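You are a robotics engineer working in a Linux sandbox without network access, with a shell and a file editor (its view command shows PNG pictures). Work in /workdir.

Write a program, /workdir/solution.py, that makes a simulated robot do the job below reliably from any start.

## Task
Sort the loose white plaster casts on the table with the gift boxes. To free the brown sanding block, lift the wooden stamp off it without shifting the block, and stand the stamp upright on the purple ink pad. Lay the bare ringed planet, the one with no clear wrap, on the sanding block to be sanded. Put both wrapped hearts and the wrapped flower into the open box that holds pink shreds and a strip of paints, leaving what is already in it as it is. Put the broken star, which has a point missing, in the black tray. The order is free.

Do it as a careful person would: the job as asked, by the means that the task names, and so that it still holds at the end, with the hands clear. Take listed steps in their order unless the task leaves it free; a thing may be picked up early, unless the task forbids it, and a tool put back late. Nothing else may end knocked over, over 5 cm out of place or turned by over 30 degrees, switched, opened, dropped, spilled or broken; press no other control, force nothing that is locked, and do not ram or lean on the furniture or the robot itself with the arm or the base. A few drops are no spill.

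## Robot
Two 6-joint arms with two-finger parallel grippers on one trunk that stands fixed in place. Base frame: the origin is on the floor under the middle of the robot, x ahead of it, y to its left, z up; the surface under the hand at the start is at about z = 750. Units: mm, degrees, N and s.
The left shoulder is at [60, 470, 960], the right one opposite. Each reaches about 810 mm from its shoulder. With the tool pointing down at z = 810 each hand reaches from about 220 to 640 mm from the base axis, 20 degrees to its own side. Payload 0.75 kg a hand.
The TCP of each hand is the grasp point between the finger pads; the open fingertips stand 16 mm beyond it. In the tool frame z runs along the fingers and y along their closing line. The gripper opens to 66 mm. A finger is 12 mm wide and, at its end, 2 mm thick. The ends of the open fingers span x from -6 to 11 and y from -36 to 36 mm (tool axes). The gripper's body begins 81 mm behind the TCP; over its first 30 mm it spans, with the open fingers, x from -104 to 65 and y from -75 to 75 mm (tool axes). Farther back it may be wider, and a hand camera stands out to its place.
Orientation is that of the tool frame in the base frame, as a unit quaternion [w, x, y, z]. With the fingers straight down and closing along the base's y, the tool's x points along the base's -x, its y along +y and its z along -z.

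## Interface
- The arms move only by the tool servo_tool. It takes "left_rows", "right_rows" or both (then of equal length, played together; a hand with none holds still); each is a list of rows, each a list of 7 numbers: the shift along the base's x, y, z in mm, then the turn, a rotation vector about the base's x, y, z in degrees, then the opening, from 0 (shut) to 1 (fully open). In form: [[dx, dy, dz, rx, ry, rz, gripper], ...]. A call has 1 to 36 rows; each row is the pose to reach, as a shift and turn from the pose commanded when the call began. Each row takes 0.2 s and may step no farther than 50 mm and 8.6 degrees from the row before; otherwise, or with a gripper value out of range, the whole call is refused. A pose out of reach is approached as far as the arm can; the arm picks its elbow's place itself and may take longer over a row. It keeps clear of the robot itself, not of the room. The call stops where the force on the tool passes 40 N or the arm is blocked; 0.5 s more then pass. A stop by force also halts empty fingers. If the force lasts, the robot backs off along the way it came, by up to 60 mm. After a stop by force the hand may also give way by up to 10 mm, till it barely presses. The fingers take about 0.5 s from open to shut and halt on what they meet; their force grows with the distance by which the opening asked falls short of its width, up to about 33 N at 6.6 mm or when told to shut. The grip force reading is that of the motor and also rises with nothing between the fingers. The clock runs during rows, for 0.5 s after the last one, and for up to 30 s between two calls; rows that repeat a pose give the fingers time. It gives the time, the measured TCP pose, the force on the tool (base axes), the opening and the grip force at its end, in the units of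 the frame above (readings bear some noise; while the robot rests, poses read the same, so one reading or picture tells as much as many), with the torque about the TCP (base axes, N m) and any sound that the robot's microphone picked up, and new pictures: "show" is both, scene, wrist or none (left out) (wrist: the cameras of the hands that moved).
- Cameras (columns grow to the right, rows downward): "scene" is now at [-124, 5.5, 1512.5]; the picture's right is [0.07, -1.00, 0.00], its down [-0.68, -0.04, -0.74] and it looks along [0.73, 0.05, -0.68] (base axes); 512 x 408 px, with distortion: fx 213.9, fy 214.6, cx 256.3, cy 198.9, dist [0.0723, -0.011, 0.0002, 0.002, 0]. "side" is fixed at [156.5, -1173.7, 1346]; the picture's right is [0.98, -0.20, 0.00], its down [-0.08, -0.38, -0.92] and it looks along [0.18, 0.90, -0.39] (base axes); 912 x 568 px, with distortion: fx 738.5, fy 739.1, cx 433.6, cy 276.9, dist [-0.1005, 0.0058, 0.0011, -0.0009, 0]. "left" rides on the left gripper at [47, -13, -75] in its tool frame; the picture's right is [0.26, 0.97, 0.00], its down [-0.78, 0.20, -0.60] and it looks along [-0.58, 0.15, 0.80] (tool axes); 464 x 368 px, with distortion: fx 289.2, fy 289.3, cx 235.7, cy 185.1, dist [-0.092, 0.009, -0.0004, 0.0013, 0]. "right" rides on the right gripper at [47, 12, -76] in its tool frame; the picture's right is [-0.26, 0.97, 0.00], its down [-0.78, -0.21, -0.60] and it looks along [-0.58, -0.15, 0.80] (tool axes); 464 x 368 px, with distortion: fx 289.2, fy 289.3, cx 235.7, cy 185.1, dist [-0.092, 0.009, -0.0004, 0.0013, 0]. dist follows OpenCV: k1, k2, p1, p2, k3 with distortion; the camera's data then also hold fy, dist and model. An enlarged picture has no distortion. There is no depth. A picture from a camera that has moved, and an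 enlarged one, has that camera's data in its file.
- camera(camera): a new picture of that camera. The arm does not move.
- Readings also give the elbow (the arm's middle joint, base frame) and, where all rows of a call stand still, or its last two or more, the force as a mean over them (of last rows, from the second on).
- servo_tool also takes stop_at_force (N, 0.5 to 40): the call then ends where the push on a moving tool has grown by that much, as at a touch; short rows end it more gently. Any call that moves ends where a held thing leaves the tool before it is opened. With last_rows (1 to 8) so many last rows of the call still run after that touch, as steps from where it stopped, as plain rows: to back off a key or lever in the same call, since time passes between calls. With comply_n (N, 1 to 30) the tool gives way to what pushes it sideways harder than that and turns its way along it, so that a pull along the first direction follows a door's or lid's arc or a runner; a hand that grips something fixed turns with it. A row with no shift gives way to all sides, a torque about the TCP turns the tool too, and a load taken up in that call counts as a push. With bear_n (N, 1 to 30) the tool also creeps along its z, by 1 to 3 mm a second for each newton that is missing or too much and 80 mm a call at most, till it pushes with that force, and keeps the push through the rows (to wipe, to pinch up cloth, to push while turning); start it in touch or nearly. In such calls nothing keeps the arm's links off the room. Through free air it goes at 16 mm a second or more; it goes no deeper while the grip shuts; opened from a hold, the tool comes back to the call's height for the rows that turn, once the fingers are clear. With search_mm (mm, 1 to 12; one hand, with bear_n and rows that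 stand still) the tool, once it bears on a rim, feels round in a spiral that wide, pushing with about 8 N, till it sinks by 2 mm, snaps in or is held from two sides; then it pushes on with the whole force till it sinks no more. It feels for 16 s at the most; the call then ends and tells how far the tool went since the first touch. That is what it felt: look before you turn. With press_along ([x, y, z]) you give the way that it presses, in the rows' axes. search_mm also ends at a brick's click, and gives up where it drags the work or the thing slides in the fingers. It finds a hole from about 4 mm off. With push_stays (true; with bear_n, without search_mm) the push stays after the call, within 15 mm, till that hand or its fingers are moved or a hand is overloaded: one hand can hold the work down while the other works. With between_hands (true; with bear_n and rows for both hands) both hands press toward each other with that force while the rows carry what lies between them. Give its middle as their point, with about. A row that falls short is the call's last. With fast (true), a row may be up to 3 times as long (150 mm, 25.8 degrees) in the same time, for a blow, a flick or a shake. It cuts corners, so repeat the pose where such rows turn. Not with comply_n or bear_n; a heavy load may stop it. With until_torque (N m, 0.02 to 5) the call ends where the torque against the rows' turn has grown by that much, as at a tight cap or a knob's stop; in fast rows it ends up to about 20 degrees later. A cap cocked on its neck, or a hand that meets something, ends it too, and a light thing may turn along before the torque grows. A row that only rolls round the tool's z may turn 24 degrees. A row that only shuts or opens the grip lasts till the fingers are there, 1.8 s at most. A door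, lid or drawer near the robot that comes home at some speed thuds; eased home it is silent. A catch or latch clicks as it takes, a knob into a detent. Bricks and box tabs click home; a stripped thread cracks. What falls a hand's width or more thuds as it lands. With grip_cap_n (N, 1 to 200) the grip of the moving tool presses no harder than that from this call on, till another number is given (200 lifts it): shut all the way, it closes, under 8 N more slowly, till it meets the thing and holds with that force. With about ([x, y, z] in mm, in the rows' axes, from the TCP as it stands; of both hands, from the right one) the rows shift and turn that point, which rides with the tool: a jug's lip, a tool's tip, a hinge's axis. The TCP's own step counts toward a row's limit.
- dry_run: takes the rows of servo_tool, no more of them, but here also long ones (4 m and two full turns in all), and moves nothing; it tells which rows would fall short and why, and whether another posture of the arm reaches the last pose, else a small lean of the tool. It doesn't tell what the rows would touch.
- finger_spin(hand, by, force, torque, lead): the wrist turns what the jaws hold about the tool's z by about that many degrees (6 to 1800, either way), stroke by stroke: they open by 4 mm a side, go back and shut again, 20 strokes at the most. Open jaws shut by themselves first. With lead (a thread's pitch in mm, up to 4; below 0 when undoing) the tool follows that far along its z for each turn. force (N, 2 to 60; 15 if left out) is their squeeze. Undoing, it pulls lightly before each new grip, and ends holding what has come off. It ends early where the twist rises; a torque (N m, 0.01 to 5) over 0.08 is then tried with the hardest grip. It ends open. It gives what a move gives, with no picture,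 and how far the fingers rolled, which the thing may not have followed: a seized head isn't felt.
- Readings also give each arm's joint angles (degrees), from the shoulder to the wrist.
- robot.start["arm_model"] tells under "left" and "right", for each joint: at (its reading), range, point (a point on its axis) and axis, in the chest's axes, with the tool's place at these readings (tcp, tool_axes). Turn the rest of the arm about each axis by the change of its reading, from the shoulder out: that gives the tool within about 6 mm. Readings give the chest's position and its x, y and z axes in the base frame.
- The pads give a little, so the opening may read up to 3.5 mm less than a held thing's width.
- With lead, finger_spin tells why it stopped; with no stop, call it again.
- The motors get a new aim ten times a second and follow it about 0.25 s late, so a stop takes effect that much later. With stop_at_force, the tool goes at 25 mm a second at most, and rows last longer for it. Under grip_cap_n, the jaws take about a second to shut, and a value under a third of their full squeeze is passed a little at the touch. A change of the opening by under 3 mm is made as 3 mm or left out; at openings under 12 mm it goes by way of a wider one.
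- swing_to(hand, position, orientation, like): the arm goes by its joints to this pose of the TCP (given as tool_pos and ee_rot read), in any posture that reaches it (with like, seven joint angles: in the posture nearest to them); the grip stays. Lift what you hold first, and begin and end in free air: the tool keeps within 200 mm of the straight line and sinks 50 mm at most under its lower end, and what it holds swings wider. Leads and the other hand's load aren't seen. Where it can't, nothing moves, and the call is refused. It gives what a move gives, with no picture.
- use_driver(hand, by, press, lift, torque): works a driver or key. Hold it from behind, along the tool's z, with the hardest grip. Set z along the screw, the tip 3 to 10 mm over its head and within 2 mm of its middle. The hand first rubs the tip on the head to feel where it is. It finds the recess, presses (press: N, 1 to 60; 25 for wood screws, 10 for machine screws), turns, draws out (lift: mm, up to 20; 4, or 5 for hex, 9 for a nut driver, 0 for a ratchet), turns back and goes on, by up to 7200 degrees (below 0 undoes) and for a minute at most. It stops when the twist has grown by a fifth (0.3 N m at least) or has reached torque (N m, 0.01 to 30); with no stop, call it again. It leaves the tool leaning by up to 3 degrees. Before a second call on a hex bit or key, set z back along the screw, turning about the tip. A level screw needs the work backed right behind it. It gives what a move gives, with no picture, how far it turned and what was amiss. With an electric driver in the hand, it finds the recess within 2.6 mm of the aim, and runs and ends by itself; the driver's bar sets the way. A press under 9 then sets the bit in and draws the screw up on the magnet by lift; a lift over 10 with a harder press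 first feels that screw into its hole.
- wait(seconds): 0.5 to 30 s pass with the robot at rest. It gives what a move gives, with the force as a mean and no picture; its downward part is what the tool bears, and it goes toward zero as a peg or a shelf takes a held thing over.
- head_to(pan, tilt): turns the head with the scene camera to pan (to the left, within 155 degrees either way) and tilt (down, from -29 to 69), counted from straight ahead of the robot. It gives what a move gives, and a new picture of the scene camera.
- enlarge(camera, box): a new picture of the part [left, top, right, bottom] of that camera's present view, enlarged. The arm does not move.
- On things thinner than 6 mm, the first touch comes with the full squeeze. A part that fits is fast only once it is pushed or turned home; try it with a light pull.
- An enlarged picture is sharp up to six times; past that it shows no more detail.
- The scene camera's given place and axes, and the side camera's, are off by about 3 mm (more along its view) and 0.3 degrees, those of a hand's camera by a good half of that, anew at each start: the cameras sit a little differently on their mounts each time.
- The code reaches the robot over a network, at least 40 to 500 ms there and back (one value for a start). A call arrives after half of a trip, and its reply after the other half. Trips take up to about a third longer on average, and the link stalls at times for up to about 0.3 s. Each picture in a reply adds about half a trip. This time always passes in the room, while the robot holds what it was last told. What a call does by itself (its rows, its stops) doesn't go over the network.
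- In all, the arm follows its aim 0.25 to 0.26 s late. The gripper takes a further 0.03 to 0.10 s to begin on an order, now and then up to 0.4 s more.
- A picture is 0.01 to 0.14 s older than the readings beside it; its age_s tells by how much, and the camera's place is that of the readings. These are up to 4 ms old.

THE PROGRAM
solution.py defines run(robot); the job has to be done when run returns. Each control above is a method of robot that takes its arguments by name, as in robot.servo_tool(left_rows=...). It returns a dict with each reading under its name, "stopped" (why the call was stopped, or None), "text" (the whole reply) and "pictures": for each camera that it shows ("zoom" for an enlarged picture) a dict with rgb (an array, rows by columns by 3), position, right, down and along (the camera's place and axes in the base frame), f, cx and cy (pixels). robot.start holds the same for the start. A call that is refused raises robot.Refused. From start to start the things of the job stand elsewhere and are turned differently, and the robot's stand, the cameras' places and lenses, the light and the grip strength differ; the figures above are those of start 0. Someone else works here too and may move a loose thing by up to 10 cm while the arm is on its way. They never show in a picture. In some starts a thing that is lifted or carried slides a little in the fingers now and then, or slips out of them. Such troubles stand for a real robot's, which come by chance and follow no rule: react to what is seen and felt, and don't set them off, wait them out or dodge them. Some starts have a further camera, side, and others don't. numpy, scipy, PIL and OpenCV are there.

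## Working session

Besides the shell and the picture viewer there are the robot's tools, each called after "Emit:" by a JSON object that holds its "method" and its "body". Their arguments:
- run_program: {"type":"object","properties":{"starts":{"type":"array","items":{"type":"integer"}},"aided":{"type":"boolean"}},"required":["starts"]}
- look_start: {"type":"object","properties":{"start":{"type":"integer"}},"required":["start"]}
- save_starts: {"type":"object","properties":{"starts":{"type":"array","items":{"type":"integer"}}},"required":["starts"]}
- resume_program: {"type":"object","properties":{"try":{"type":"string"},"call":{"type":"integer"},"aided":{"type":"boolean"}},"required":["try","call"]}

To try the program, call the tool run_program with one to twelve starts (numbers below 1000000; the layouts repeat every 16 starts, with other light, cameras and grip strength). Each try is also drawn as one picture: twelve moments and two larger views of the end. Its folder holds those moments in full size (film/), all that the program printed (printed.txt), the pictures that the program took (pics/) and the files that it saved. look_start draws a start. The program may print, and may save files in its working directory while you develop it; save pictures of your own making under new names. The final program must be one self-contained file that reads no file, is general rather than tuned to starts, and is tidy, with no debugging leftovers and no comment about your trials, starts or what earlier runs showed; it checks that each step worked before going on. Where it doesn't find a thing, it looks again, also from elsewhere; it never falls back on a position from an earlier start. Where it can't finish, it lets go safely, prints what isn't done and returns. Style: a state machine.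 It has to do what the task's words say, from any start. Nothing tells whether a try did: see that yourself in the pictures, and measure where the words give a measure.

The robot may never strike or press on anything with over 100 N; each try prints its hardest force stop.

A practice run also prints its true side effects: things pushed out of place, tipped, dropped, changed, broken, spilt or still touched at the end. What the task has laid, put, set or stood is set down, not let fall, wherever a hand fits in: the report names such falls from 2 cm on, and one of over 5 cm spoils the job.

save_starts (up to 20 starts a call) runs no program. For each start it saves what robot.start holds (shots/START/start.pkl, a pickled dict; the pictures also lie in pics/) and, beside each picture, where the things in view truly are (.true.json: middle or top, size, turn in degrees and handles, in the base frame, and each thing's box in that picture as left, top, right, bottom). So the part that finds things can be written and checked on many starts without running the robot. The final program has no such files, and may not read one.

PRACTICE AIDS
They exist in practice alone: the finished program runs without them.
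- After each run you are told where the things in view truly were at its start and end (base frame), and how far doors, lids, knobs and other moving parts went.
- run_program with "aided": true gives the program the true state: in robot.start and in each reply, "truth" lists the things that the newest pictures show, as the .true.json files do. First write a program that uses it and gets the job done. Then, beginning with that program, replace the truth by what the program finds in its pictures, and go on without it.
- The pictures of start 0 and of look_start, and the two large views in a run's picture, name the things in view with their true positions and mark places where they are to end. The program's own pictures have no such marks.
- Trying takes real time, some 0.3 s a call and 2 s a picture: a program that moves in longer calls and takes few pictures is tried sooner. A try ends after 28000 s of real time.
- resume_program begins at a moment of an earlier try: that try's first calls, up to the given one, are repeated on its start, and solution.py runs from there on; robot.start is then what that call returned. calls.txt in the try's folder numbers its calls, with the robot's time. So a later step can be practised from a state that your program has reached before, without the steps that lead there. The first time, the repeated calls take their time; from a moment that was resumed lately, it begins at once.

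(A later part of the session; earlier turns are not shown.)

```bash
cd /workdir; cat > tab.py <<'E'
import json,pickle,sys,glob,os
for s in sorted(int(x) for x in os.listdir('shots')):
    if len(sys.argv)>1 and str(s) not in sys.argv[1:]: continue
    st=pickle.load(open(f'shots/{s}/start.pkl','rb'))
    T={}
    for f in glob.glob(f'shots/{s}/pics/*.true.json'):
        for t in json.load(open(f))['things']:
            T[(t['name'],tuple(t.get('centre',t.get('top'))))]=t
    print('=== ',s,list(st['pictures']),'L',st['left_tool_pos'],'R',st['right_tool_pos'],'head',st['head pan, tilt'],'chest',st['chest position'], 'scenecam', st['pictures']['scene']['position'], st['pictures']['scene']['f'],st['pictures']['left']['f'])
    for k,t in sorted(T.items()):
        if 'pot' in k[0]: continue
        print('   %-26s'%k[0],k[1],t.get('size'),'yaw',t.get('yaw'),t.get('tilt'),t.get('foot_top_z'),t.get('now',''),t.get('pivot',''))
E
python3 tab.py
```

```text
===  0 ['scene', 'right', 'left', 'side'] L [349.4, 230.6, 991.0] R [340.0, -98.0, 1037.1] head [3.8, 42.6] chest [-0.0, -0.2, 960.1] scenecam [-124.     5.5 1512.5] 213.9 289.2
   black tray                 (503.0, -286.0, 754.0) [130.0, 86.0] yaw 65.0 None None  
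   broken plaster star        (325.0, -375.0, 759.0) [66.0, 44.0, 18.0] yaw 80.0 0 [750.0, 768.0]  
   ink pad                    (360.0, -26.0, 757.0) [94.0, 64.0, 13.0] yaw 0.0 1 [750.0, 765.0]  
   plaster planet             (365.0, -200.0, 761.0) [76.0, 46.0, 19.0] yaw 0.0 1 [750.0, 771.0]  
   sample box                 (332.0, 229.0, 753.0) [203.0, 98.0] yaw -88.0 None None  
   sample box lid             (406.0, 231.0, 855.0) None yaw None None None 115.0 [386.0, 231.0, 805.0]
   sample box tuck flap       (426.0, 232.0, 928.0) None yaw None None None 59.0 [431.0, 232.0, 903.0]
   sanding block              (365.0, -120.0, 766.0) [110.0, 62.0, 30.0] yaw -90.0 1 [750.0, 782.0]  
   stamp                      (364.0, -120.0, 820.0) [60.0, 30.0, 78.0] yaw -90.0 1 [780.0, 859.0]  
   wrapped plaster flower     (366.0, 571.0, 761.0) [60.0, 44.0, 20.0] yaw -17.0 1 [750.0, 772.0]  
   wrapped plaster heart      (355.0, 420.0, 760.0) [55.0, 54.0, 20.0] yaw -169.0 0 [750.0, 771.0]  
   wrapped plaster heart      (363.0, 60.0, 793.0) [55.0, 54.0, 20.0] yaw -90.0 1 [782.0, 803.0]  
===  1 ['scene', 'right', 'left', 'side'] L [285.3, 54.4, 1075.2] R [333.7, -298.4, 981.4] head [1.4, 56.0] chest [0.0, 0.1, 960.1] scenecam [-135.9    1.8 1494.4] 243.8 289.2
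   black tray                 (530.0, -420.0, 754.0) [130.0, 86.0] yaw -89.0 None None  
   broken plaster star        (393.0, -463.0, 759.0) [66.0, 44.0, 18.0] yaw -129.0 0 [750.0, 768.0]  
   gift box                   (597.0, -218.0, 892.0) [225.0, 109.0, 56.0] yaw -2.0 0 [864.0, 920.0]  
   gift box lid               (596.0, -234.0, 909.0) None yaw None None None -0.0 [599.0, -165.0, 919.0]
   ink pad                    (410.0, -176.0, 757.0) [94.0, 64.0, 13.0] yaw 0.0 1 [750.0, 765.0]  
   plaster planet             (415.0, -350.0, 761.0) [76.0, 46.0, 19.0] yaw 0.0 1 [750.0, 771.0]  
   sample box                 (382.0, 79.0, 753.0) [203.0, 98.0] yaw -88.0 None None  
   sample box lid             (456.0, 81.0, 855.0) None yaw None None None 115.0 [436.0, 81.0, 805.0]
   sample box tuck flap       (476.0, 82.0, 928.0) None yaw None None None 59.0 [481.0, 82.0, 903.0]
   sanding block              (415.0, -270.0, 766.0) [110.0, 62.0, 30.0] yaw -90.0 1 [750.0, 782.0]  
   stamp                      (414.0, -270.0, 820.0) [60.0, 30.0, 78.0] yaw -90.0 1 [780.0, 859.0]  
   wrapped plaster flower     (398.0, 396.0, 760.0) [60.0, 44.0, 20.0] yaw 115.0 0 [750.0, 770.0]  
   wrapped plaster heart      (389.0, 250.0, 760.0) [55.0, 54.0, 20.0] yaw 93.0 0 [750.0, 771.0]  
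   wrapped plaster heart      (413.0, -90.0, 793.0) [55.0, 54.0, 20.0] yaw -90.0 1 [782.0, 803.0]  
===  2 ['scene', 'right', 'left', 'side'] L [321.9, 147.8, 1004.5] R [329.7, -128.7, 1033.0] head [5.1, 49.6] chest [-0.1, -0.1, 960.2] scenecam [-130.     6.9 1502.7] 259.1 289.2
   black tray                 (501.0, -329.0, 754.0) [130.0, 86.0] yaw 88.0 None None  
   broken plaster star        (337.0, -335.0, 759.0) [66.0, 44.0, 18.0] yaw -176.0 0 [750.0, 768.0]  
   ink pad                    (360.0, -76.0, 757.0) [94.0, 64.0, 13.0] yaw 0.0 1 [750.0, 765.0]  
   plaster planet             (365.0, -250.0, 761.0) [76.0, 46.0, 19.0] yaw 0.0 1 [750.0, 771.0]  
   sample box                 (332.0, 179.0, 753.0) [203.0, 98.0] yaw -88.0 None None  
   sample box lid             (406.0, 181.0, 855.0) None yaw None None None 115.0 [386.0, 181.0, 805.0]
   sample box tuck flap       (426.0, 182.0, 928.0) None yaw None None None 59.0 [431.0, 182.0, 903.0]
   sanding block              (365.0, -170.0, 766.0) [110.0, 62.0, 30.0] yaw -90.0 1 [750.0, 782.0]  
   stamp                      (364.0, -170.0, 820.0) [60.0, 30.0, 78.0] yaw -90.0 1 [780.0, 859.0]  
   wrapped plaster flower     (353.0, 487.0, 760.0) [60.0, 44.0, 20.0] yaw -155.0 0 [750.0, 770.0]  
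   wrapped plaster heart      (326.0, 345.0, 760.0) [55.0, 54.0, 20.0] yaw -167.0 0 [750.0, 771.0]  
   wrapped plaster heart      (363.0, 10.0, 793.0) [55.0, 54.0, 20.0] yaw -90.0 1 [782.0, 803.0]  
===  3 ['scene', 'right', 'left', 'side'] L [353.8, -7.4, 954.0] R [403.9, -342.1, 1009.9] head [-11.5, 53.4] chest [0.1, -0.0, 960.0] scenecam [-134.8  -14.7 1497.7] 200.1 289.2
   black tray                 (554.0, -472.0, 754.0) [130.0, 86.0] yaw 165.0 None None  
   broken plaster star        (399.0, -502.0, 759.0) [66.0, 44.0, 18.0] yaw 21.0 0 [750.0, 768.0]  
   ink pad                    (410.0, -226.0, 757.0) [94.0, 64.0, 13.0] yaw 0.0 1 [750.0, 765.0]  
   plaster planet             (415.0, -400.0, 761.0) [76.0, 46.0, 19.0] yaw 0.0 1 [750.0, 771.0]  
   sample box                 (382.0, 29.0, 753.0) [203.0, 98.0] yaw -88.0 None None  
   sample box lid             (456.0, 31.0, 855.0) None yaw None None None 115.0 [436.0, 31.0, 805.0]
   sample box tuck flap       (476.0, 32.0, 928.0) None yaw None None None 59.0 [481.0, 32.0, 903.0]
   sanding block              (415.0, -320.0, 766.0) [110.0, 62.0, 30.0] yaw -90.0 1 [750.0, 782.0]  
   stamp                      (414.0, -320.0, 820.0) [60.0, 30.0, 78.0] yaw -90.0 1 [780.0, 859.0]  
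   wrapped plaster flower     (402.0, 331.0, 760.0) [60.0, 44.0, 20.0] yaw -78.0 0 [750.0, 770.0]  
   wrapped plaster heart      (395.0, 223.0, 760.0) [55.0, 54.0, 20.0] yaw -158.0 0 [750.0, 771.0]  
   wrapped plaster heart      (413.0, -140.0, 793.0) [55.0, 54.0, 20.0] yaw -90.0 1 [782.0, 803.0]  
===  4 ['scene', 'right', 'left', 'side'] L [283.7, 61.6, 1082.9] R [306.1, -178.4, 1085.5] head [-7.4, 51.6] chest [-0.1, -0.1, 960.1] scenecam [-132.1   -9.7 1500.1] 211.0 289.2
   black tray                 (530.0, -420.0, 754.0) [130.0, 86.0] yaw -89.0 None None  
   broken plaster star        (409.0, -442.0, 759.0) [66.0, 44.0, 18.0] yaw 160.0 0 [750.0, 768.0]  
   ink pad                    (410.0, -176.0, 757.0) [94.0, 64.0, 13.0] yaw 0.0 1 [750.0, 765.0]  
   paper shred                (349.0, 117.0, 781.0) None yaw None None None  
   plaster planet             (415.0, -350.0, 761.0) [76.0, 46.0, 19.0] yaw 0.0 1 [750.0, 771.0]  
   sample box                 (382.0, 79.0, 753.0) [203.0, 98.0] yaw -88.0 None None  
   sample box lid             (456.0, 81.0, 855.0) None yaw None None None 115.0 [436.0, 81.0, 805.0]
   sample box tuck flap       (476.0, 82.0, 928.0) None yaw None None None 59.0 [481.0, 82.0, 903.0]
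   sanding block              (415.0, -270.0, 766.0) [110.0, 62.0, 30.0] yaw -90.0 1 [750.0, 782.0]  
   stamp                      (414.0, -270.0, 820.0) [60.0, 30.0, 78.0] yaw -90.0 1 [780.0, 859.0]  
   wrapped plaster flower     (416.0, 399.0, 760.0) [60.0, 44.0, 20.0] yaw -38.0 0 [750.0, 770.0]  
   wrapped plaster heart      (393.0, 303.0, 760.0) [55.0, 54.0, 20.0] yaw 176.0 0 [750.0, 770.0]  
   wrapped plaster heart      (413.0, -90.0, 793.0) [55.0, 54.0, 20.0] yaw -90.0 1 [782.0, 803.0]  
===  5 ['scene', 'right', 'left', 'side'] L [352.8, 23.4, 954.4] R [366.4, -319.4, 1045.1] head [-9.0, 47.6] chest [0.2, -0.1, 959.9] scenecam [-128.8  -12.4 1505.5] 187.5 289.2
   black tray                 (430.0, -420.0, 754.0) [130.0, 86.0] yaw -89.0 None None  
   broken plaster star        (281.0, -476.0, 759.0) [66.0, 44.0, 18.0] yaw 32.0 0 [750.0, 768.0]  
   gift box                   (503.0, 28.0, 948.0) [225.0, 109.0, 56.0] yaw -180.0 0 [920.0, 976.0]  
   gift box lid               (503.0, 44.0, 965.0) None yaw None None None -0.0 [503.0, -26.0, 975.0]
   gift box lid               (506.0, 21.0, 909.0) None yaw None None None -0.0 [504.0, 90.0, 919.0]
   ink pad                    (310.0, -176.0, 757.0) [94.0, 64.0, 13.0] yaw 0.0 1 [750.0, 765.0]  
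   plaster planet             (315.0, -350.0, 761.0) [76.0, 46.0, 19.0] yaw 0.0 1 [750.0, 771.0]  
   sample box                 (282.0, 79.0, 753.0) [203.0, 98.0] yaw -88.0 None None  
   sample box lid             (356.0, 81.0, 855.0) None yaw None None None 115.0 [336.0, 81.0, 805.0]
   sample box tuck flap       (376.0, 82.0, 928.0) None yaw None None None 59.0 [381.0, 82.0, 903.0]
   sanding block              (315.0, -270.0, 766.0) [110.0, 62.0, 30.0] yaw -90.0 1 [750.0, 782.0]  
   stamp                      (314.0, -270.0, 820.0) [60.0, 30.0, 78.0] yaw -90.0 1 [780.0, 859.0]  
   wrapped plaster flower     (286.0, 375.0, 760.0) [60.0, 44.0, 20.0] yaw 16.0 0 [750.0, 770.0]  
   wrapped plaster heart      (312.0, 248.0, 760.0) [55.0, 54.0, 20.0] yaw -1.0 0 [750.0, 771.0]  
   wrapped plaster heart      (313.0, -90.0, 793.0) [55.0, 54.0, 20.0] yaw -90.0 1 [782.0, 803.0]  
===  6 ['scene', 'right', 'left', 'side'] L [363.5, 208.3, 1048.1] R [374.6, -186.0, 987.8] head [7.6, 50.4] chest [-0.1, -0.0, 960.3] scenecam [-131.1   10.2 1501.7] 247.9 289.2
   black tray                 (469.0, -330.0, 754.0) [130.0, 86.0] yaw 91.0 None None  
   broken plaster star        (294.0, -348.0, 759.0) [66.0, 44.0, 18.0] yaw 143.0 0 [750.0, 768.0]  
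   gift box                   (497.0, -118.0, 892.0) [225.0, 109.0, 56.0] yaw -2.0 0 [864.0, 920.0]  
   gift box lid               (496.0, -134.0, 909.0) None yaw None None None -0.0 [499.0, -65.0, 919.0]
   gift box lid               (503.0, 144.0, 965.0) None yaw None None None -0.0 [503.0, 74.0, 975.0]
   gift box lid               (512.0, 231.0, 965.0) None yaw None None None -0.0 [512.0, 301.0, 975.0]
   ink pad                    (310.0, -76.0, 757.0) [94.0, 64.0, 13.0] yaw 0.0 1 [750.0, 765.0]  
   plaster planet             (315.0, -250.0, 761.0) [76.0, 46.0, 19.0] yaw 0.0 1 [750.0, 771.0]  
   sample box                 (282.0, 179.0, 753.0) [203.0, 98.0] yaw -88.0 None None  
   sample box lid             (356.0, 181.0, 855.0) None yaw None None None 115.0 [336.0, 181.0, 805.0]
   sample box tuck flap       (376.0, 182.0, 928.0) None yaw None None None 59.0 [381.0, 182.0, 903.0]
   sanding block              (315.0, -170.0, 766.0) [110.0, 62.0, 30.0] yaw -90.0 1 [750.0, 782.0]  
   stamp                      (314.0, -170.0, 820.0) [60.0, 30.0, 78.0] yaw -90.0 1 [780.0, 859.0]  
   wrapped plaster flower     (298.0, 546.0, 760.0) [60.0, 44.0, 20.0] yaw 88.0 0 [750.0, 770.0]  
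   wrapped plaster heart      (270.0, 340.0, 760.0) [55.0, 54.0, 20.0] yaw 93.0 0 [750.0, 771.0]  
   wrapped plaster heart      (313.0, 10.0, 793.0) [55.0, 54.0, 20.0] yaw -90.0 1 [782.0, 803.0]  
===  7 ['scene', 'right', 'left', 'side'] L [347.4, 68.6, 1003.2] R [414.2, -352.6, 1046.9] head [1.2, 53.7] chest [-0.1, -0.0, 960.1] scenecam [-133.5    1.6 1497.3] 199.5 289.2
   black tray                 (530.0, -420.0, 754.0) [130.0, 86.0] yaw -89.0 None None  
   broken plaster star        (394.0, -459.0, 759.0) [66.0, 44.0, 18.0] yaw 93.0 0 [750.0, 768.0]  
   ink pad                    (410.0, -176.0, 757.0) [94.0, 64.0, 13.0] yaw 0.0 1 [750.0, 765.0]  
   plaster planet             (415.0, -350.0, 761.0) [76.0, 46.0, 19.0] yaw 0.0 1 [750.0, 771.0]  
   sample box                 (382.0, 79.0, 753.0) [203.0, 98.0] yaw -88.0 None None  
   sample box lid             (456.0, 81.0, 855.0) None yaw None None None 115.0 [436.0, 81.0, 805.0]
   sample box tuck flap       (476.0, 82.0, 928.0) None yaw None None None 59.0 [481.0, 82.0, 903.0]
   sanding block              (415.0, -270.0, 766.0) [110.0, 62.0, 30.0] yaw -90.0 1 [750.0, 782.0]  
   stamp                      (414.0, -270.0, 820.0) [60.0, 30.0, 78.0] yaw -90.0 1 [780.0, 859.0]  
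   wrapped plaster flower     (410.0, 312.0, 760.0) [60.0, 44.0, 20.0] yaw 4.0 0 [750.0, 770.0]  
   wrapped plaster heart      (413.0, -90.0, 793.0) [55.0, 54.0, 20.0] yaw -90.0 1 [782.0, 803.0]  
   wrapped plaster heart      (413.0, 240.0, 760.0) [55.0, 54.0, 20.0] yaw -90.0 0 [750.0, 771.0]  
===  8 ['scene', 'right', 'left', 'side'] L [343.2, 87.2, 1027.7] R [323.0, -145.6, 1057.0] head [4.5, 57.7] chest [0.0, -0.0, 959.7] scenecam [-137.9    5.6 1492.3] 183.7 289.2
   black tray                 (580.0, -370.0, 754.0) [130.0, 86.0] yaw -89.0 None None  
   broken plaster star        (461.0, -501.0, 759.0) [66.0, 44.0, 18.0] yaw 117.0 0 [750.0, 768.0]  
   ink pad                    (460.0, -126.0, 757.0) [94.0, 64.0, 13.0] yaw 0.0 1 [750.0, 765.0]  
   plaster planet             (465.0, -300.0, 761.0) [76.0, 46.0, 19.0] yaw 0.0 1 [750.0, 771.0]  
   sample box                 (432.0, 129.0, 753.0) [203.0, 98.0] yaw -88.0 None None  
   sample box lid             (506.0, 131.0, 855.0) None yaw None None None 115.0 [486.0, 131.0, 805.0]
   sample box tuck flap       (526.0, 132.0, 928.0) None yaw None None None 59.0 [531.0, 132.0, 903.0]
   sanding block              (465.0, -220.0, 766.0) [110.0, 62.0, 30.0] yaw -90.0 1 [750.0, 782.0]  
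   stamp                      (464.0, -220.0, 820.0) [60.0, 30.0, 78.0] yaw -90.0 1 [780.0, 859.0]  
   wrapped plaster flower     (465.0, 439.0, 760.0) [60.0, 44.0, 20.0] yaw -36.0 0 [750.0, 770.0]  
   wrapped plaster heart      (434.0, 344.0, 760.0) [55.0, 54.0, 20.0] yaw 175.0 0 [750.0, 770.0]  
   wrapped plaster heart      (463.0, -40.0, 793.0) [55.0, 54.0, 20.0] yaw -90.0 1 [782.0, 803.0]  
   wrapped plaster star       (427.0, 70.0, 779.0) [74.0, 71.0, 20.0] yaw -52.0 0 [769.0, 789.0]  
===  9 ['scene', 'right', 'left', 'side'] L [349.1, 55.8, 985.3] R [434.7, -369.4, 1032.3] head [-0.5, 38.5] chest [-0.1, -0.1, 960.0] scenecam [-1.2100e+02 -6.0000e-01  1.5186e+03] 218.3 289.2
   black tray                 (584.0, -430.0, 754.0) [130.0, 86.0] yaw 101.0 None None  
   broken plaster star        (432.0, -514.0, 759.0) [66.0, 44.0, 18.0] yaw 10.0 0 [750.0, 768.0]  
   ink pad                    (460.0, -176.0, 757.0) [94.0, 64.0, 13.0] yaw 0.0 1 [750.0, 765.0]  
   paper shred                (399.0, 117.0, 781.0) None yaw None None None  
   plaster planet             (465.0, -350.0, 761.0) [76.0, 46.0, 19.0] yaw 0.0 1 [750.0, 771.0]  
   plaster rocket             (421.0, 78.0, 781.0) [51.0, 71.0, 25.0] yaw -89.0 0 [769.0, 794.0]  
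   sample box                 (432.0, 79.0, 753.0) [203.0, 98.0] yaw -88.0 None None  
   sample box lid             (506.0, 81.0, 855.0) None yaw None None None 115.0 [486.0, 81.0, 805.0]
   sample box tuck flap       (526.0, 82.0, 928.0) None yaw None None None 59.0 [531.0, 82.0, 903.0]
   sanding block              (465.0, -270.0, 766.0) [110.0, 62.0, 30.0] yaw -90.0 1 [750.0, 782.0]  
   stamp                      (464.0, -270.0, 820.0) [60.0, 30.0, 78.0] yaw -90.0 1 [780.0, 859.0]  
   wrapped plaster flower     (454.0, 357.0, 760.0) [60.0, 44.0, 20.0] yaw -149.0 0 [750.0, 770.0]  
   wrapped plaster heart      (458.0, 250.0, 760.0) [55.0, 54.0, 20.0] yaw -179.0 0 [750.0, 771.0]  
   wrapped plaster heart      (463.0, -90.0, 793.0) [55.0, 54.0, 20.0] yaw -90.0 1 [782.0, 803.0]  
===  10 ['scene', 'right', 'left', 'side'] L [328.1, 133.7, 1027.4] R [262.7, -122.6, 1074.4] head [6.5, 53.6] chest [0.0, -0.2, 960.0] scenecam [-134.     8.4 1497.4] 213.2 289.2
   black tray                 (562.0, -342.0, 754.0) [130.0, 86.0] yaw 70.0 None None  
   broken plaster star        (401.0, -484.0, 759.0) [66.0, 44.0, 18.0] yaw -1.0 0 [750.0, 768.0]  
   ink pad                    (410.0, -76.0, 757.0) [94.0, 64.0, 13.0] yaw 0.0 1 [750.0, 765.0]  
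   plaster planet             (415.0, -250.0, 761.0) [76.0, 46.0, 19.0] yaw 0.0 1 [750.0, 771.0]  
   sample box                 (382.0, 179.0, 753.0) [203.0, 98.0] yaw -88.0 None None  
   sample box lid             (456.0, 181.0, 855.0) None yaw None None None 115.0 [436.0, 181.0, 805.0]
   sample box tuck flap       (476.0, 182.0, 928.0) None yaw None None None 59.0 [481.0, 182.0, 903.0]
   sanding block              (415.0, -170.0, 766.0) [110.0, 62.0, 30.0] yaw -90.0 1 [750.0, 782.0]  
   stamp                      (414.0, -170.0, 820.0) [60.0, 30.0, 78.0] yaw -90.0 1 [780.0, 859.0]  
   wrapped plaster flower     (405.0, 548.0, 760.0) [60.0, 44.0, 20.0] yaw -66.0 0 [750.0, 770.0]  
   wrapped plaster heart      (406.0, 460.0, 760.0) [55.0, 54.0, 20.0] yaw -73.0 0 [750.0, 770.0]  
   wrapped plaster heart      (413.0, 10.0, 793.0) [55.0, 54.0, 20.0] yaw -90.0 1 [782.0, 803.0]  
===  11 ['scene', 'right', 'left', 'side'] L [284.7, 56.8, 1063.3] R [344.9, -237.2, 1072.0] head [-7.9, 52.5] chest [-0.1, 0.1, 960.0] scenecam [-133.1  -10.3 1498.8] 211.1 289.2
   black tray                 (480.0, -370.0, 754.0) [130.0, 86.0] yaw -89.0 None None  
   broken plaster star        (440.0, -495.0, 759.0) [66.0, 44.0, 18.0] yaw 94.0 0 [750.0, 768.0]  
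   gift box lid               (546.0, -184.0, 909.0) None yaw None None None -0.0 [549.0, -115.0, 919.0]
   ink pad                    (360.0, -126.0, 757.0) [94.0, 64.0, 13.0] yaw 0.0 1 [750.0, 765.0]  
   plaster planet             (365.0, -300.0, 761.0) [76.0, 46.0, 19.0] yaw 0.0 1 [750.0, 771.0]  
   sample box                 (332.0, 129.0, 753.0) [203.0, 98.0] yaw -88.0 None None  
   sample box lid             (406.0, 131.0, 855.0) None yaw None None None 115.0 [386.0, 131.0, 805.0]
   sample box tuck flap       (426.0, 132.0, 928.0) None yaw None None None 59.0 [431.0, 132.0, 903.0]
   sanding block              (365.0, -220.0, 766.0) [110.0, 62.0, 30.0] yaw -90.0 1 [750.0, 782.0]  
   stamp                      (364.0, -220.0, 820.0) [60.0, 30.0, 78.0] yaw -90.0 1 [780.0, 859.0]  
   wrapped plaster flower     (336.0, 414.0, 760.0) [60.0, 44.0, 20.0] yaw -20.0 0 [750.0, 770.0]  
   wrapped plaster heart      (327.0, 310.0, 760.0) [55.0, 54.0, 20.0] yaw -57.0 0 [750.0, 771.0]  
   wrapped plaster heart      (363.0, -40.0, 793.0) [55.0, 54.0, 20.0] yaw -90.0 1 [782.0, 803.0]  
===  12 ['scene', 'right', 'left', 'side'] L [285.4, 52.2, 1062.4] R [316.8, -158.2, 1066.3] head [-3.4, 49.5] chest [0.2, 0.1, 960.1] scenecam [-129.7   -4.6 1502.8] 245.5 289.2
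   black tray                 (430.0, -370.0, 754.0) [130.0, 86.0] yaw -89.0 None None  
   broken plaster star        (286.0, -429.0, 759.0) [66.0, 44.0, 18.0] yaw 160.0 0 [750.0, 768.0]  
   gift box                   (497.0, -168.0, 892.0) [225.0, 109.0, 56.0] yaw -2.0 0 [864.0, 920.0]  
   gift box                   (503.0, 78.0, 948.0) [225.0, 109.0, 56.0] yaw -180.0 0 [920.0, 976.0]  
   gift box lid               (496.0, -184.0, 909.0) None yaw None None None -0.0 [499.0, -115.0, 919.0]
   gift box lid               (503.0, 94.0, 965.0) None yaw None None None -0.0 [503.0, 24.0, 975.0]
   ink pad                    (310.0, -126.0, 757.0) [94.0, 64.0, 13.0] yaw 0.0 1 [750.0, 765.0]  
   plaster planet             (315.0, -300.0, 761.0) [76.0, 46.0, 19.0] yaw 0.0 1 [750.0, 771.0]  
   sample box                 (282.0, 129.0, 753.0) [203.0, 98.0] yaw -88.0 None None  
   sample box lid             (356.0, 131.0, 855.0) None yaw None None None 115.0 [336.0, 131.0, 805.0]
   sample box tuck flap       (376.0, 132.0, 928.0) None yaw None None None 59.0 [381.0, 132.0, 903.0]
   sanding block              (315.0, -220.0, 766.0) [110.0, 62.0, 30.0] yaw -90.0 1 [750.0, 782.0]  
   stamp                      (314.0, -220.0, 820.0) [60.0, 30.0, 78.0] yaw -90.0 1 [780.0, 859.0]  
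   wrapped plaster flower     (281.0, 387.0, 760.0) [60.0, 44.0, 20.0] yaw 3.0 0 [750.0, 770.0]  
   wrapped plaster heart      (296.0, 295.0, 760.0) [55.0, 54.0, 20.0] yaw -9.0 0 [750.0, 771.0]  
   wrapped plaster heart      (313.0, -40.0, 793.0) [55.0, 54.0, 20.0] yaw -90.0 1 [782.0, 803.0]  
===  13 ['scene', 'right', 'left', 'side'] L [325.4, 140.7, 1055.2] R [321.5, -148.1, 1023.0] head [4.0, 46.8] chest [-0.1, 0.1, 959.9] scenecam [-127.4    5.6 1506.6] 210.4 289.2
   black tray                 (530.0, -320.0, 754.0) [130.0, 86.0] yaw -89.0 None None  
   broken plaster star        (408.0, -429.0, 759.0) [66.0, 44.0, 18.0] yaw 75.0 0 [750.0, 768.0]  
   ink pad                    (410.0, -76.0, 757.0) [94.0, 64.0, 13.0] yaw 0.0 1 [750.0, 765.0]  
   plaster planet             (415.0, -250.0, 761.0) [76.0, 46.0, 19.0] yaw 0.0 1 [750.0, 771.0]  
   sample box                 (382.0, 179.0, 753.0) [203.0, 98.0] yaw -88.0 None None  
   sample box lid             (456.0, 181.0, 855.0) None yaw None None None 115.0 [436.0, 181.0, 805.0]
   sample box tuck flap       (476.0, 182.0, 928.0) None yaw None None None 59.0 [481.0, 182.0, 903.0]
   sanding block              (415.0, -170.0, 766.0) [110.0, 62.0, 30.0] yaw -90.0 1 [750.0, 782.0]  
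   stamp                      (414.0, -170.0, 820.0) [60.0, 30.0, 78.0] yaw -90.0 1 [780.0, 859.0]  
   wrapped plaster flower     (377.0, 413.0, 760.0) [60.0, 44.0, 20.0] yaw -172.0 0 [750.0, 770.0]  
   wrapped plaster heart      (413.0, 10.0, 793.0) [55.0, 54.0, 20.0] yaw -90.0 1 [782.0, 803.0]  
   wrapped plaster heart      (413.0, 340.0, 760.0) [55.0, 54.0, 20.0] yaw -90.0 0 [750.0, 771.0]  
===  14 ['scene', 'right', 'left', 'side'] L [351.1, 227.8, 1019.1] R [276.6, -87.8, 1077.2] head [4.3, 57.2] chest [-0.2, 0.0, 960.1] scenecam [-137.5    5.2 1492.9] 240.7 289.2
   black tray                 (430.0, -270.0, 754.0) [130.0, 86.0] yaw -89.0 None None  
   broken plaster star        (282.0, -361.0, 759.0) [66.0, 44.0, 18.0] yaw -81.0 0 [750.0, 768.0]  
   gift box                   (503.0, 178.0, 948.0) [225.0, 109.0, 56.0] yaw -180.0 0 [920.0, 976.0]  
   gift box                   (512.0, 297.0, 948.0) [225.0, 109.0, 56.0] yaw 0.0 0 [919.0, 976.0]  
   gift box lid               (503.0, 194.0, 965.0) None yaw None None None -0.0 [503.0, 124.0, 975.0]
   gift box lid               (512.0, 281.0, 965.0) None yaw None None None -0.0 [512.0, 351.0, 975.0]
   ink pad                    (310.0, -26.0, 757.0) [94.0, 64.0, 13.0] yaw 0.0 1 [750.0, 765.0]  
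   plaster planet             (315.0, -200.0, 761.0) [76.0, 46.0, 19.0] yaw 0.0 1 [750.0, 771.0]  
   sample box                 (282.0, 229.0, 753.0) [203.0, 98.0] yaw -88.0 None None  
   sample box lid             (356.0, 231.0, 855.0) None yaw None None None 115.0 [336.0, 231.0, 805.0]
   sample box tuck flap       (376.0, 232.0, 928.0) None yaw None None None 59.0 [381.0, 232.0, 903.0]
   sanding block              (315.0, -120.0, 766.0) [110.0, 62.0, 30.0] yaw -90.0 1 [750.0, 782.0]  
   stamp                      (314.0, -120.0, 820.0) [60.0, 30.0, 78.0] yaw -90.0 1 [780.0, 859.0]  
   wrapped plaster flower     (303.0, 535.0, 760.0) [60.0, 44.0, 20.0] yaw -46.0 0 [750.0, 770.0]  
   wrapped plaster heart      (292.0, 435.0, 760.0) [55.0, 54.0, 20.0] yaw 116.0 0 [750.0, 771.0]  
   wrapped plaster heart      (313.0, 60.0, 793.0) [55.0, 54.0, 20.0] yaw -90.0 1 [782.0, 803.0]  
===  15 ['scene', 'right', 'left', 'side'] L [370.1, 194.4, 980.4] R [315.9, -158.8, 1041.5] head [12.2, 60.8] chest [-0.1, 0.0, 959.9] scenecam [-142.7   13.9 1488.7] 208.6 289.2
   black tray                 (530.0, -320.0, 754.0) [130.0, 86.0] yaw -89.0 None None  
   broken plaster star        (430.0, -327.0, 759.0) [66.0, 44.0, 18.0] yaw 4.0 0 [750.0, 768.0]  
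   ink pad                    (410.0, -76.0, 757.0) [94.0, 64.0, 13.0] yaw 0.0 1 [750.0, 765.0]  
   plaster planet             (415.0, -250.0, 761.0) [76.0, 46.0, 19.0] yaw 0.0 1 [750.0, 771.0]  
   sample box                 (382.0, 179.0, 753.0) [203.0, 98.0] yaw -88.0 None None  
   sample box lid             (456.0, 181.0, 855.0) None yaw None None None 115.0 [436.0, 181.0, 805.0]
   sample box tuck flap       (476.0, 182.0, 928.0) None yaw None None None 59.0 [481.0, 182.0, 903.0]
   sanding block              (415.0, -170.0, 766.0) [110.0, 62.0, 30.0] yaw -90.0 1 [750.0, 782.0]  
   stamp                      (414.0, -170.0, 820.0) [60.0, 30.0, 78.0] yaw -90.0 1 [780.0, 859.0]  
   wrapped plaster flower     (389.0, 441.0, 760.0) [60.0, 44.0, 20.0] yaw 91.0 0 [750.0, 770.0]  
   wrapped plaster heart      (413.0, 10.0, 793.0) [55.0, 54.0, 20.0] yaw -90.0 1 [782.0, 803.0]  
   wrapped plaster heart      (413.0, 340.0, 760.0) [55.0, 54.0, 20.0] yaw -90.0 0 [750.0, 771.0]  
```

```bash
cd /workdir; mkdir -p v; cat > mont.py <<'E'
import sys,cv2,numpy as np
def mont(files,out,cols=3,w=None,labels=True):
    ims=[cv2.imread(f) if isinstance(f,str) else f for f in files]
    if w is None: w=ims[0].shape[1]
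    ims=[cv2.resize(i,(w,int(round(i.shape[0]*w/i.shape[1]))),interpolation=cv2.INTER_CUBIC if w>i.shape[1] else cv2.INTER_AREA) for i in ims]
    h=max(i.shape[0] for i in ims)
    rows=(len(ims)+cols-1)//cols
    M=np.zeros((rows*h,cols*w,3),np.uint8)
    for k,i in enumerate(ims):
        M[k//cols*h:k//cols*h+i.shape[0],k%cols*w:k%cols*w+w]=i
        if labels and isinstance(files[k],str): cv2.putText(M,files[k][-26:-4],(k%cols*w+3,k//cols*h+14),0,0.45,(0,255,255),1)
    cv2.imwrite(out,M)
if __name__=='__main__':
    mont(sys.argv[4:],sys.argv[1],int(sys.argv[2]),int(sys.argv[3]))
E
python3 mont.py v/a.png 3 512 shots/{0,1,2,3,4,5,6,8,15}/pics/000_scene.png; python3 mont.py v/b.png 3 512 shots/{0,1,4,8,9,12}/pics/000_{left,right}.png
```

```text
(no output)
```

View /workdir/v/a.png

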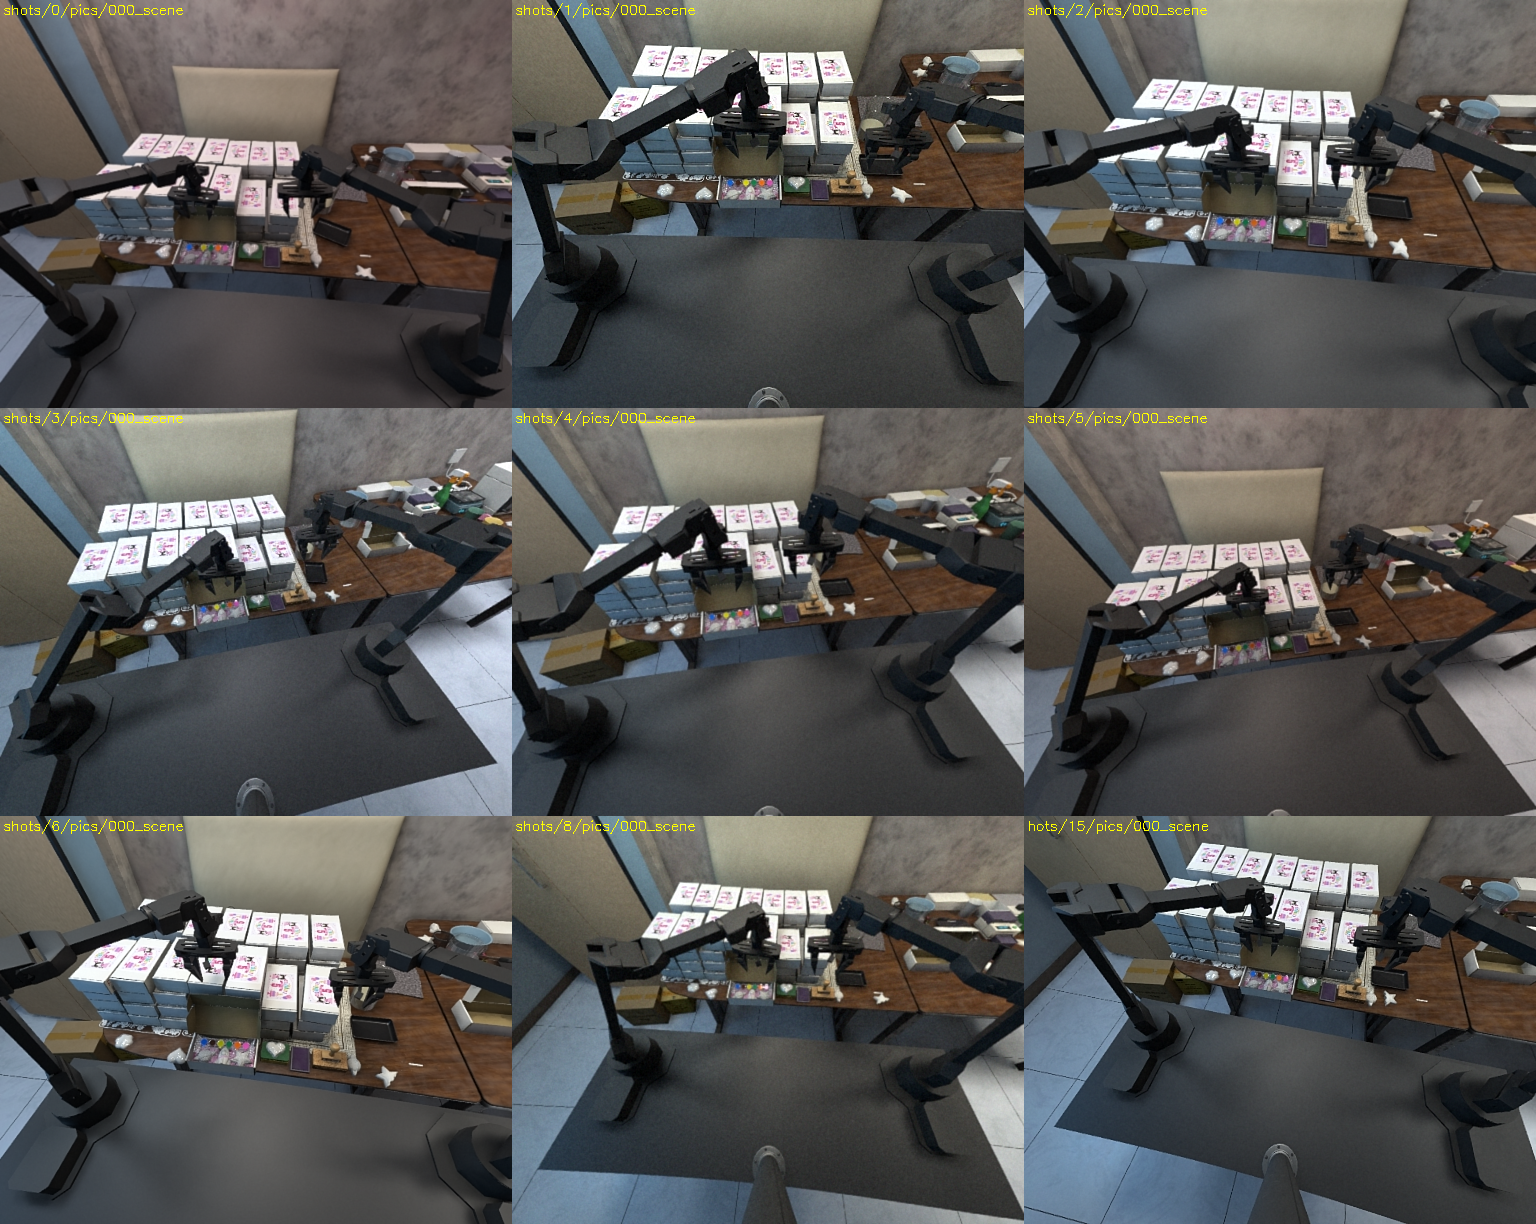

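View /workdir/v/b.png

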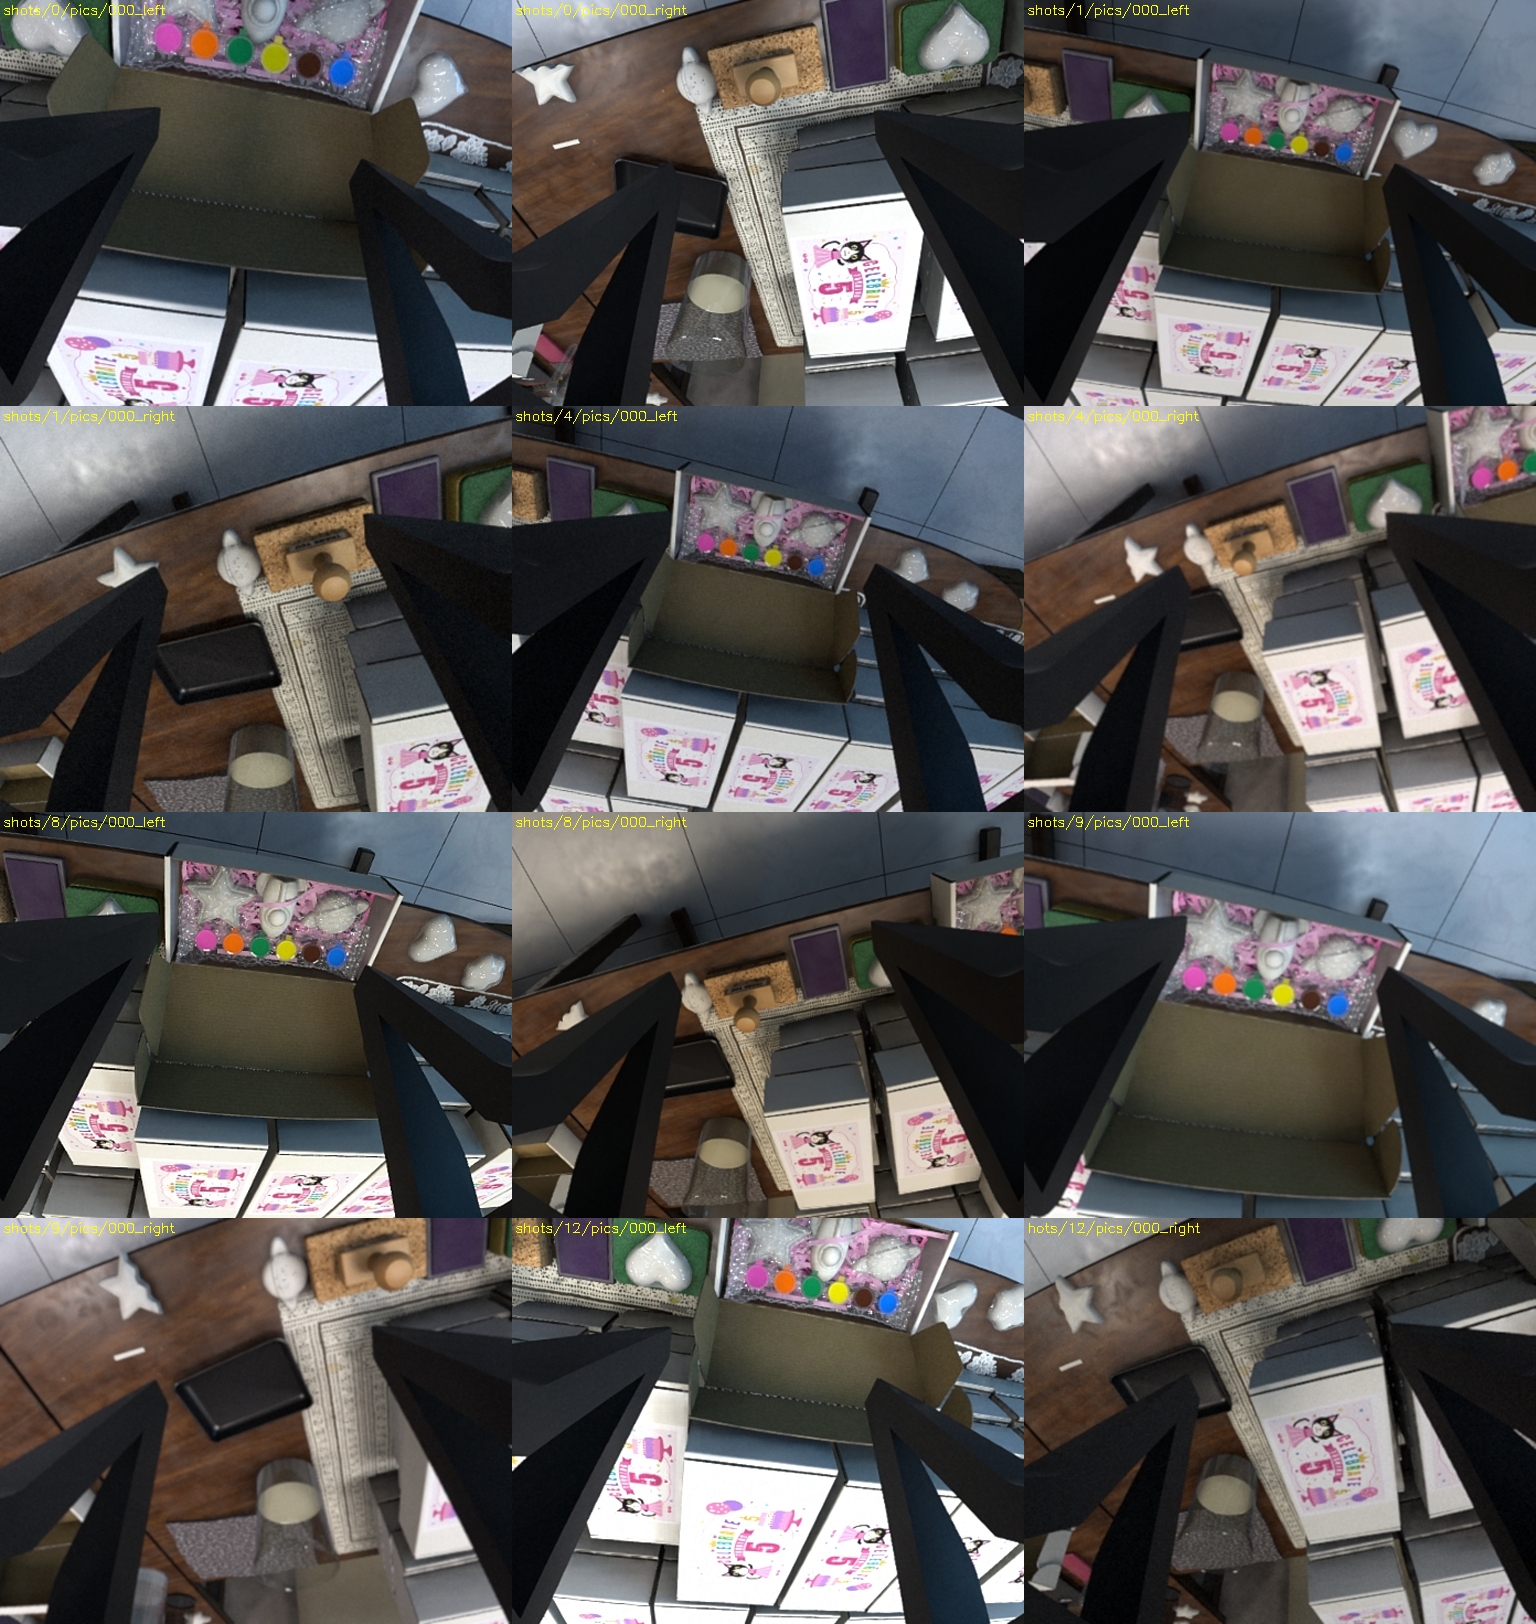

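```bash
cd /workdir; cat > solution.py <<'E'
import numpy as np, cv2, pickle
def proj(p, X):
    d=np.array(X,float)-p['position']
    x=d@p['right']/(d@p['along']); y=d@p['down']/(d@p['along'])
    k=p.get('dist',np.zeros(5)); r2=x*x+y*y; s=1+k[0]*r2+k[1]*r2*r2
    return p['cx']+p['f']*x*s, p['cy']+p.get('fy',p['f'])*y*s
def run(robot):
    print([m for m in dir(robot) if not m.startswith('_')])
    r=robot.head_to(pan=0,tilt=55)
    print(r['text'])
    p=r['pictures']['scene']
    for y in (520,250,0,-280):
        u,v=proj(p,[380,y,770])
        z=robot.enlarge(camera='scene',box=[int(u-45),int(v-36),int(u+45),int(v+36)])
        q=z['pictures']['zoom']
        print(z['text'],{a:(b if a!='rgb' else b.shape) for a,b in q.items()})
    z=robot.enlarge(camera='side',box=[340,140,640,420])
    print(z['text'])
    z=robot.enlarge(camera='left',box=[100,0,400,150])
    print(z['text'])
    z=robot.enlarge(camera='right',box=[140,0,300,130])
    print(z['text'])
    r=robot.dry_run(left_rows=[[0,0,-200,0,0,0,1],[0,-400,-200,0,0,0,1],[0,-700,-200,0,0,0,1]])
    print(r)
    r=robot.servo_tool(left_rows=[[0,0,20,0,0,0,1],[0,0,40,0,0,0,1]],show='none')
    print(r)
E
```

```text
(no output)
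```

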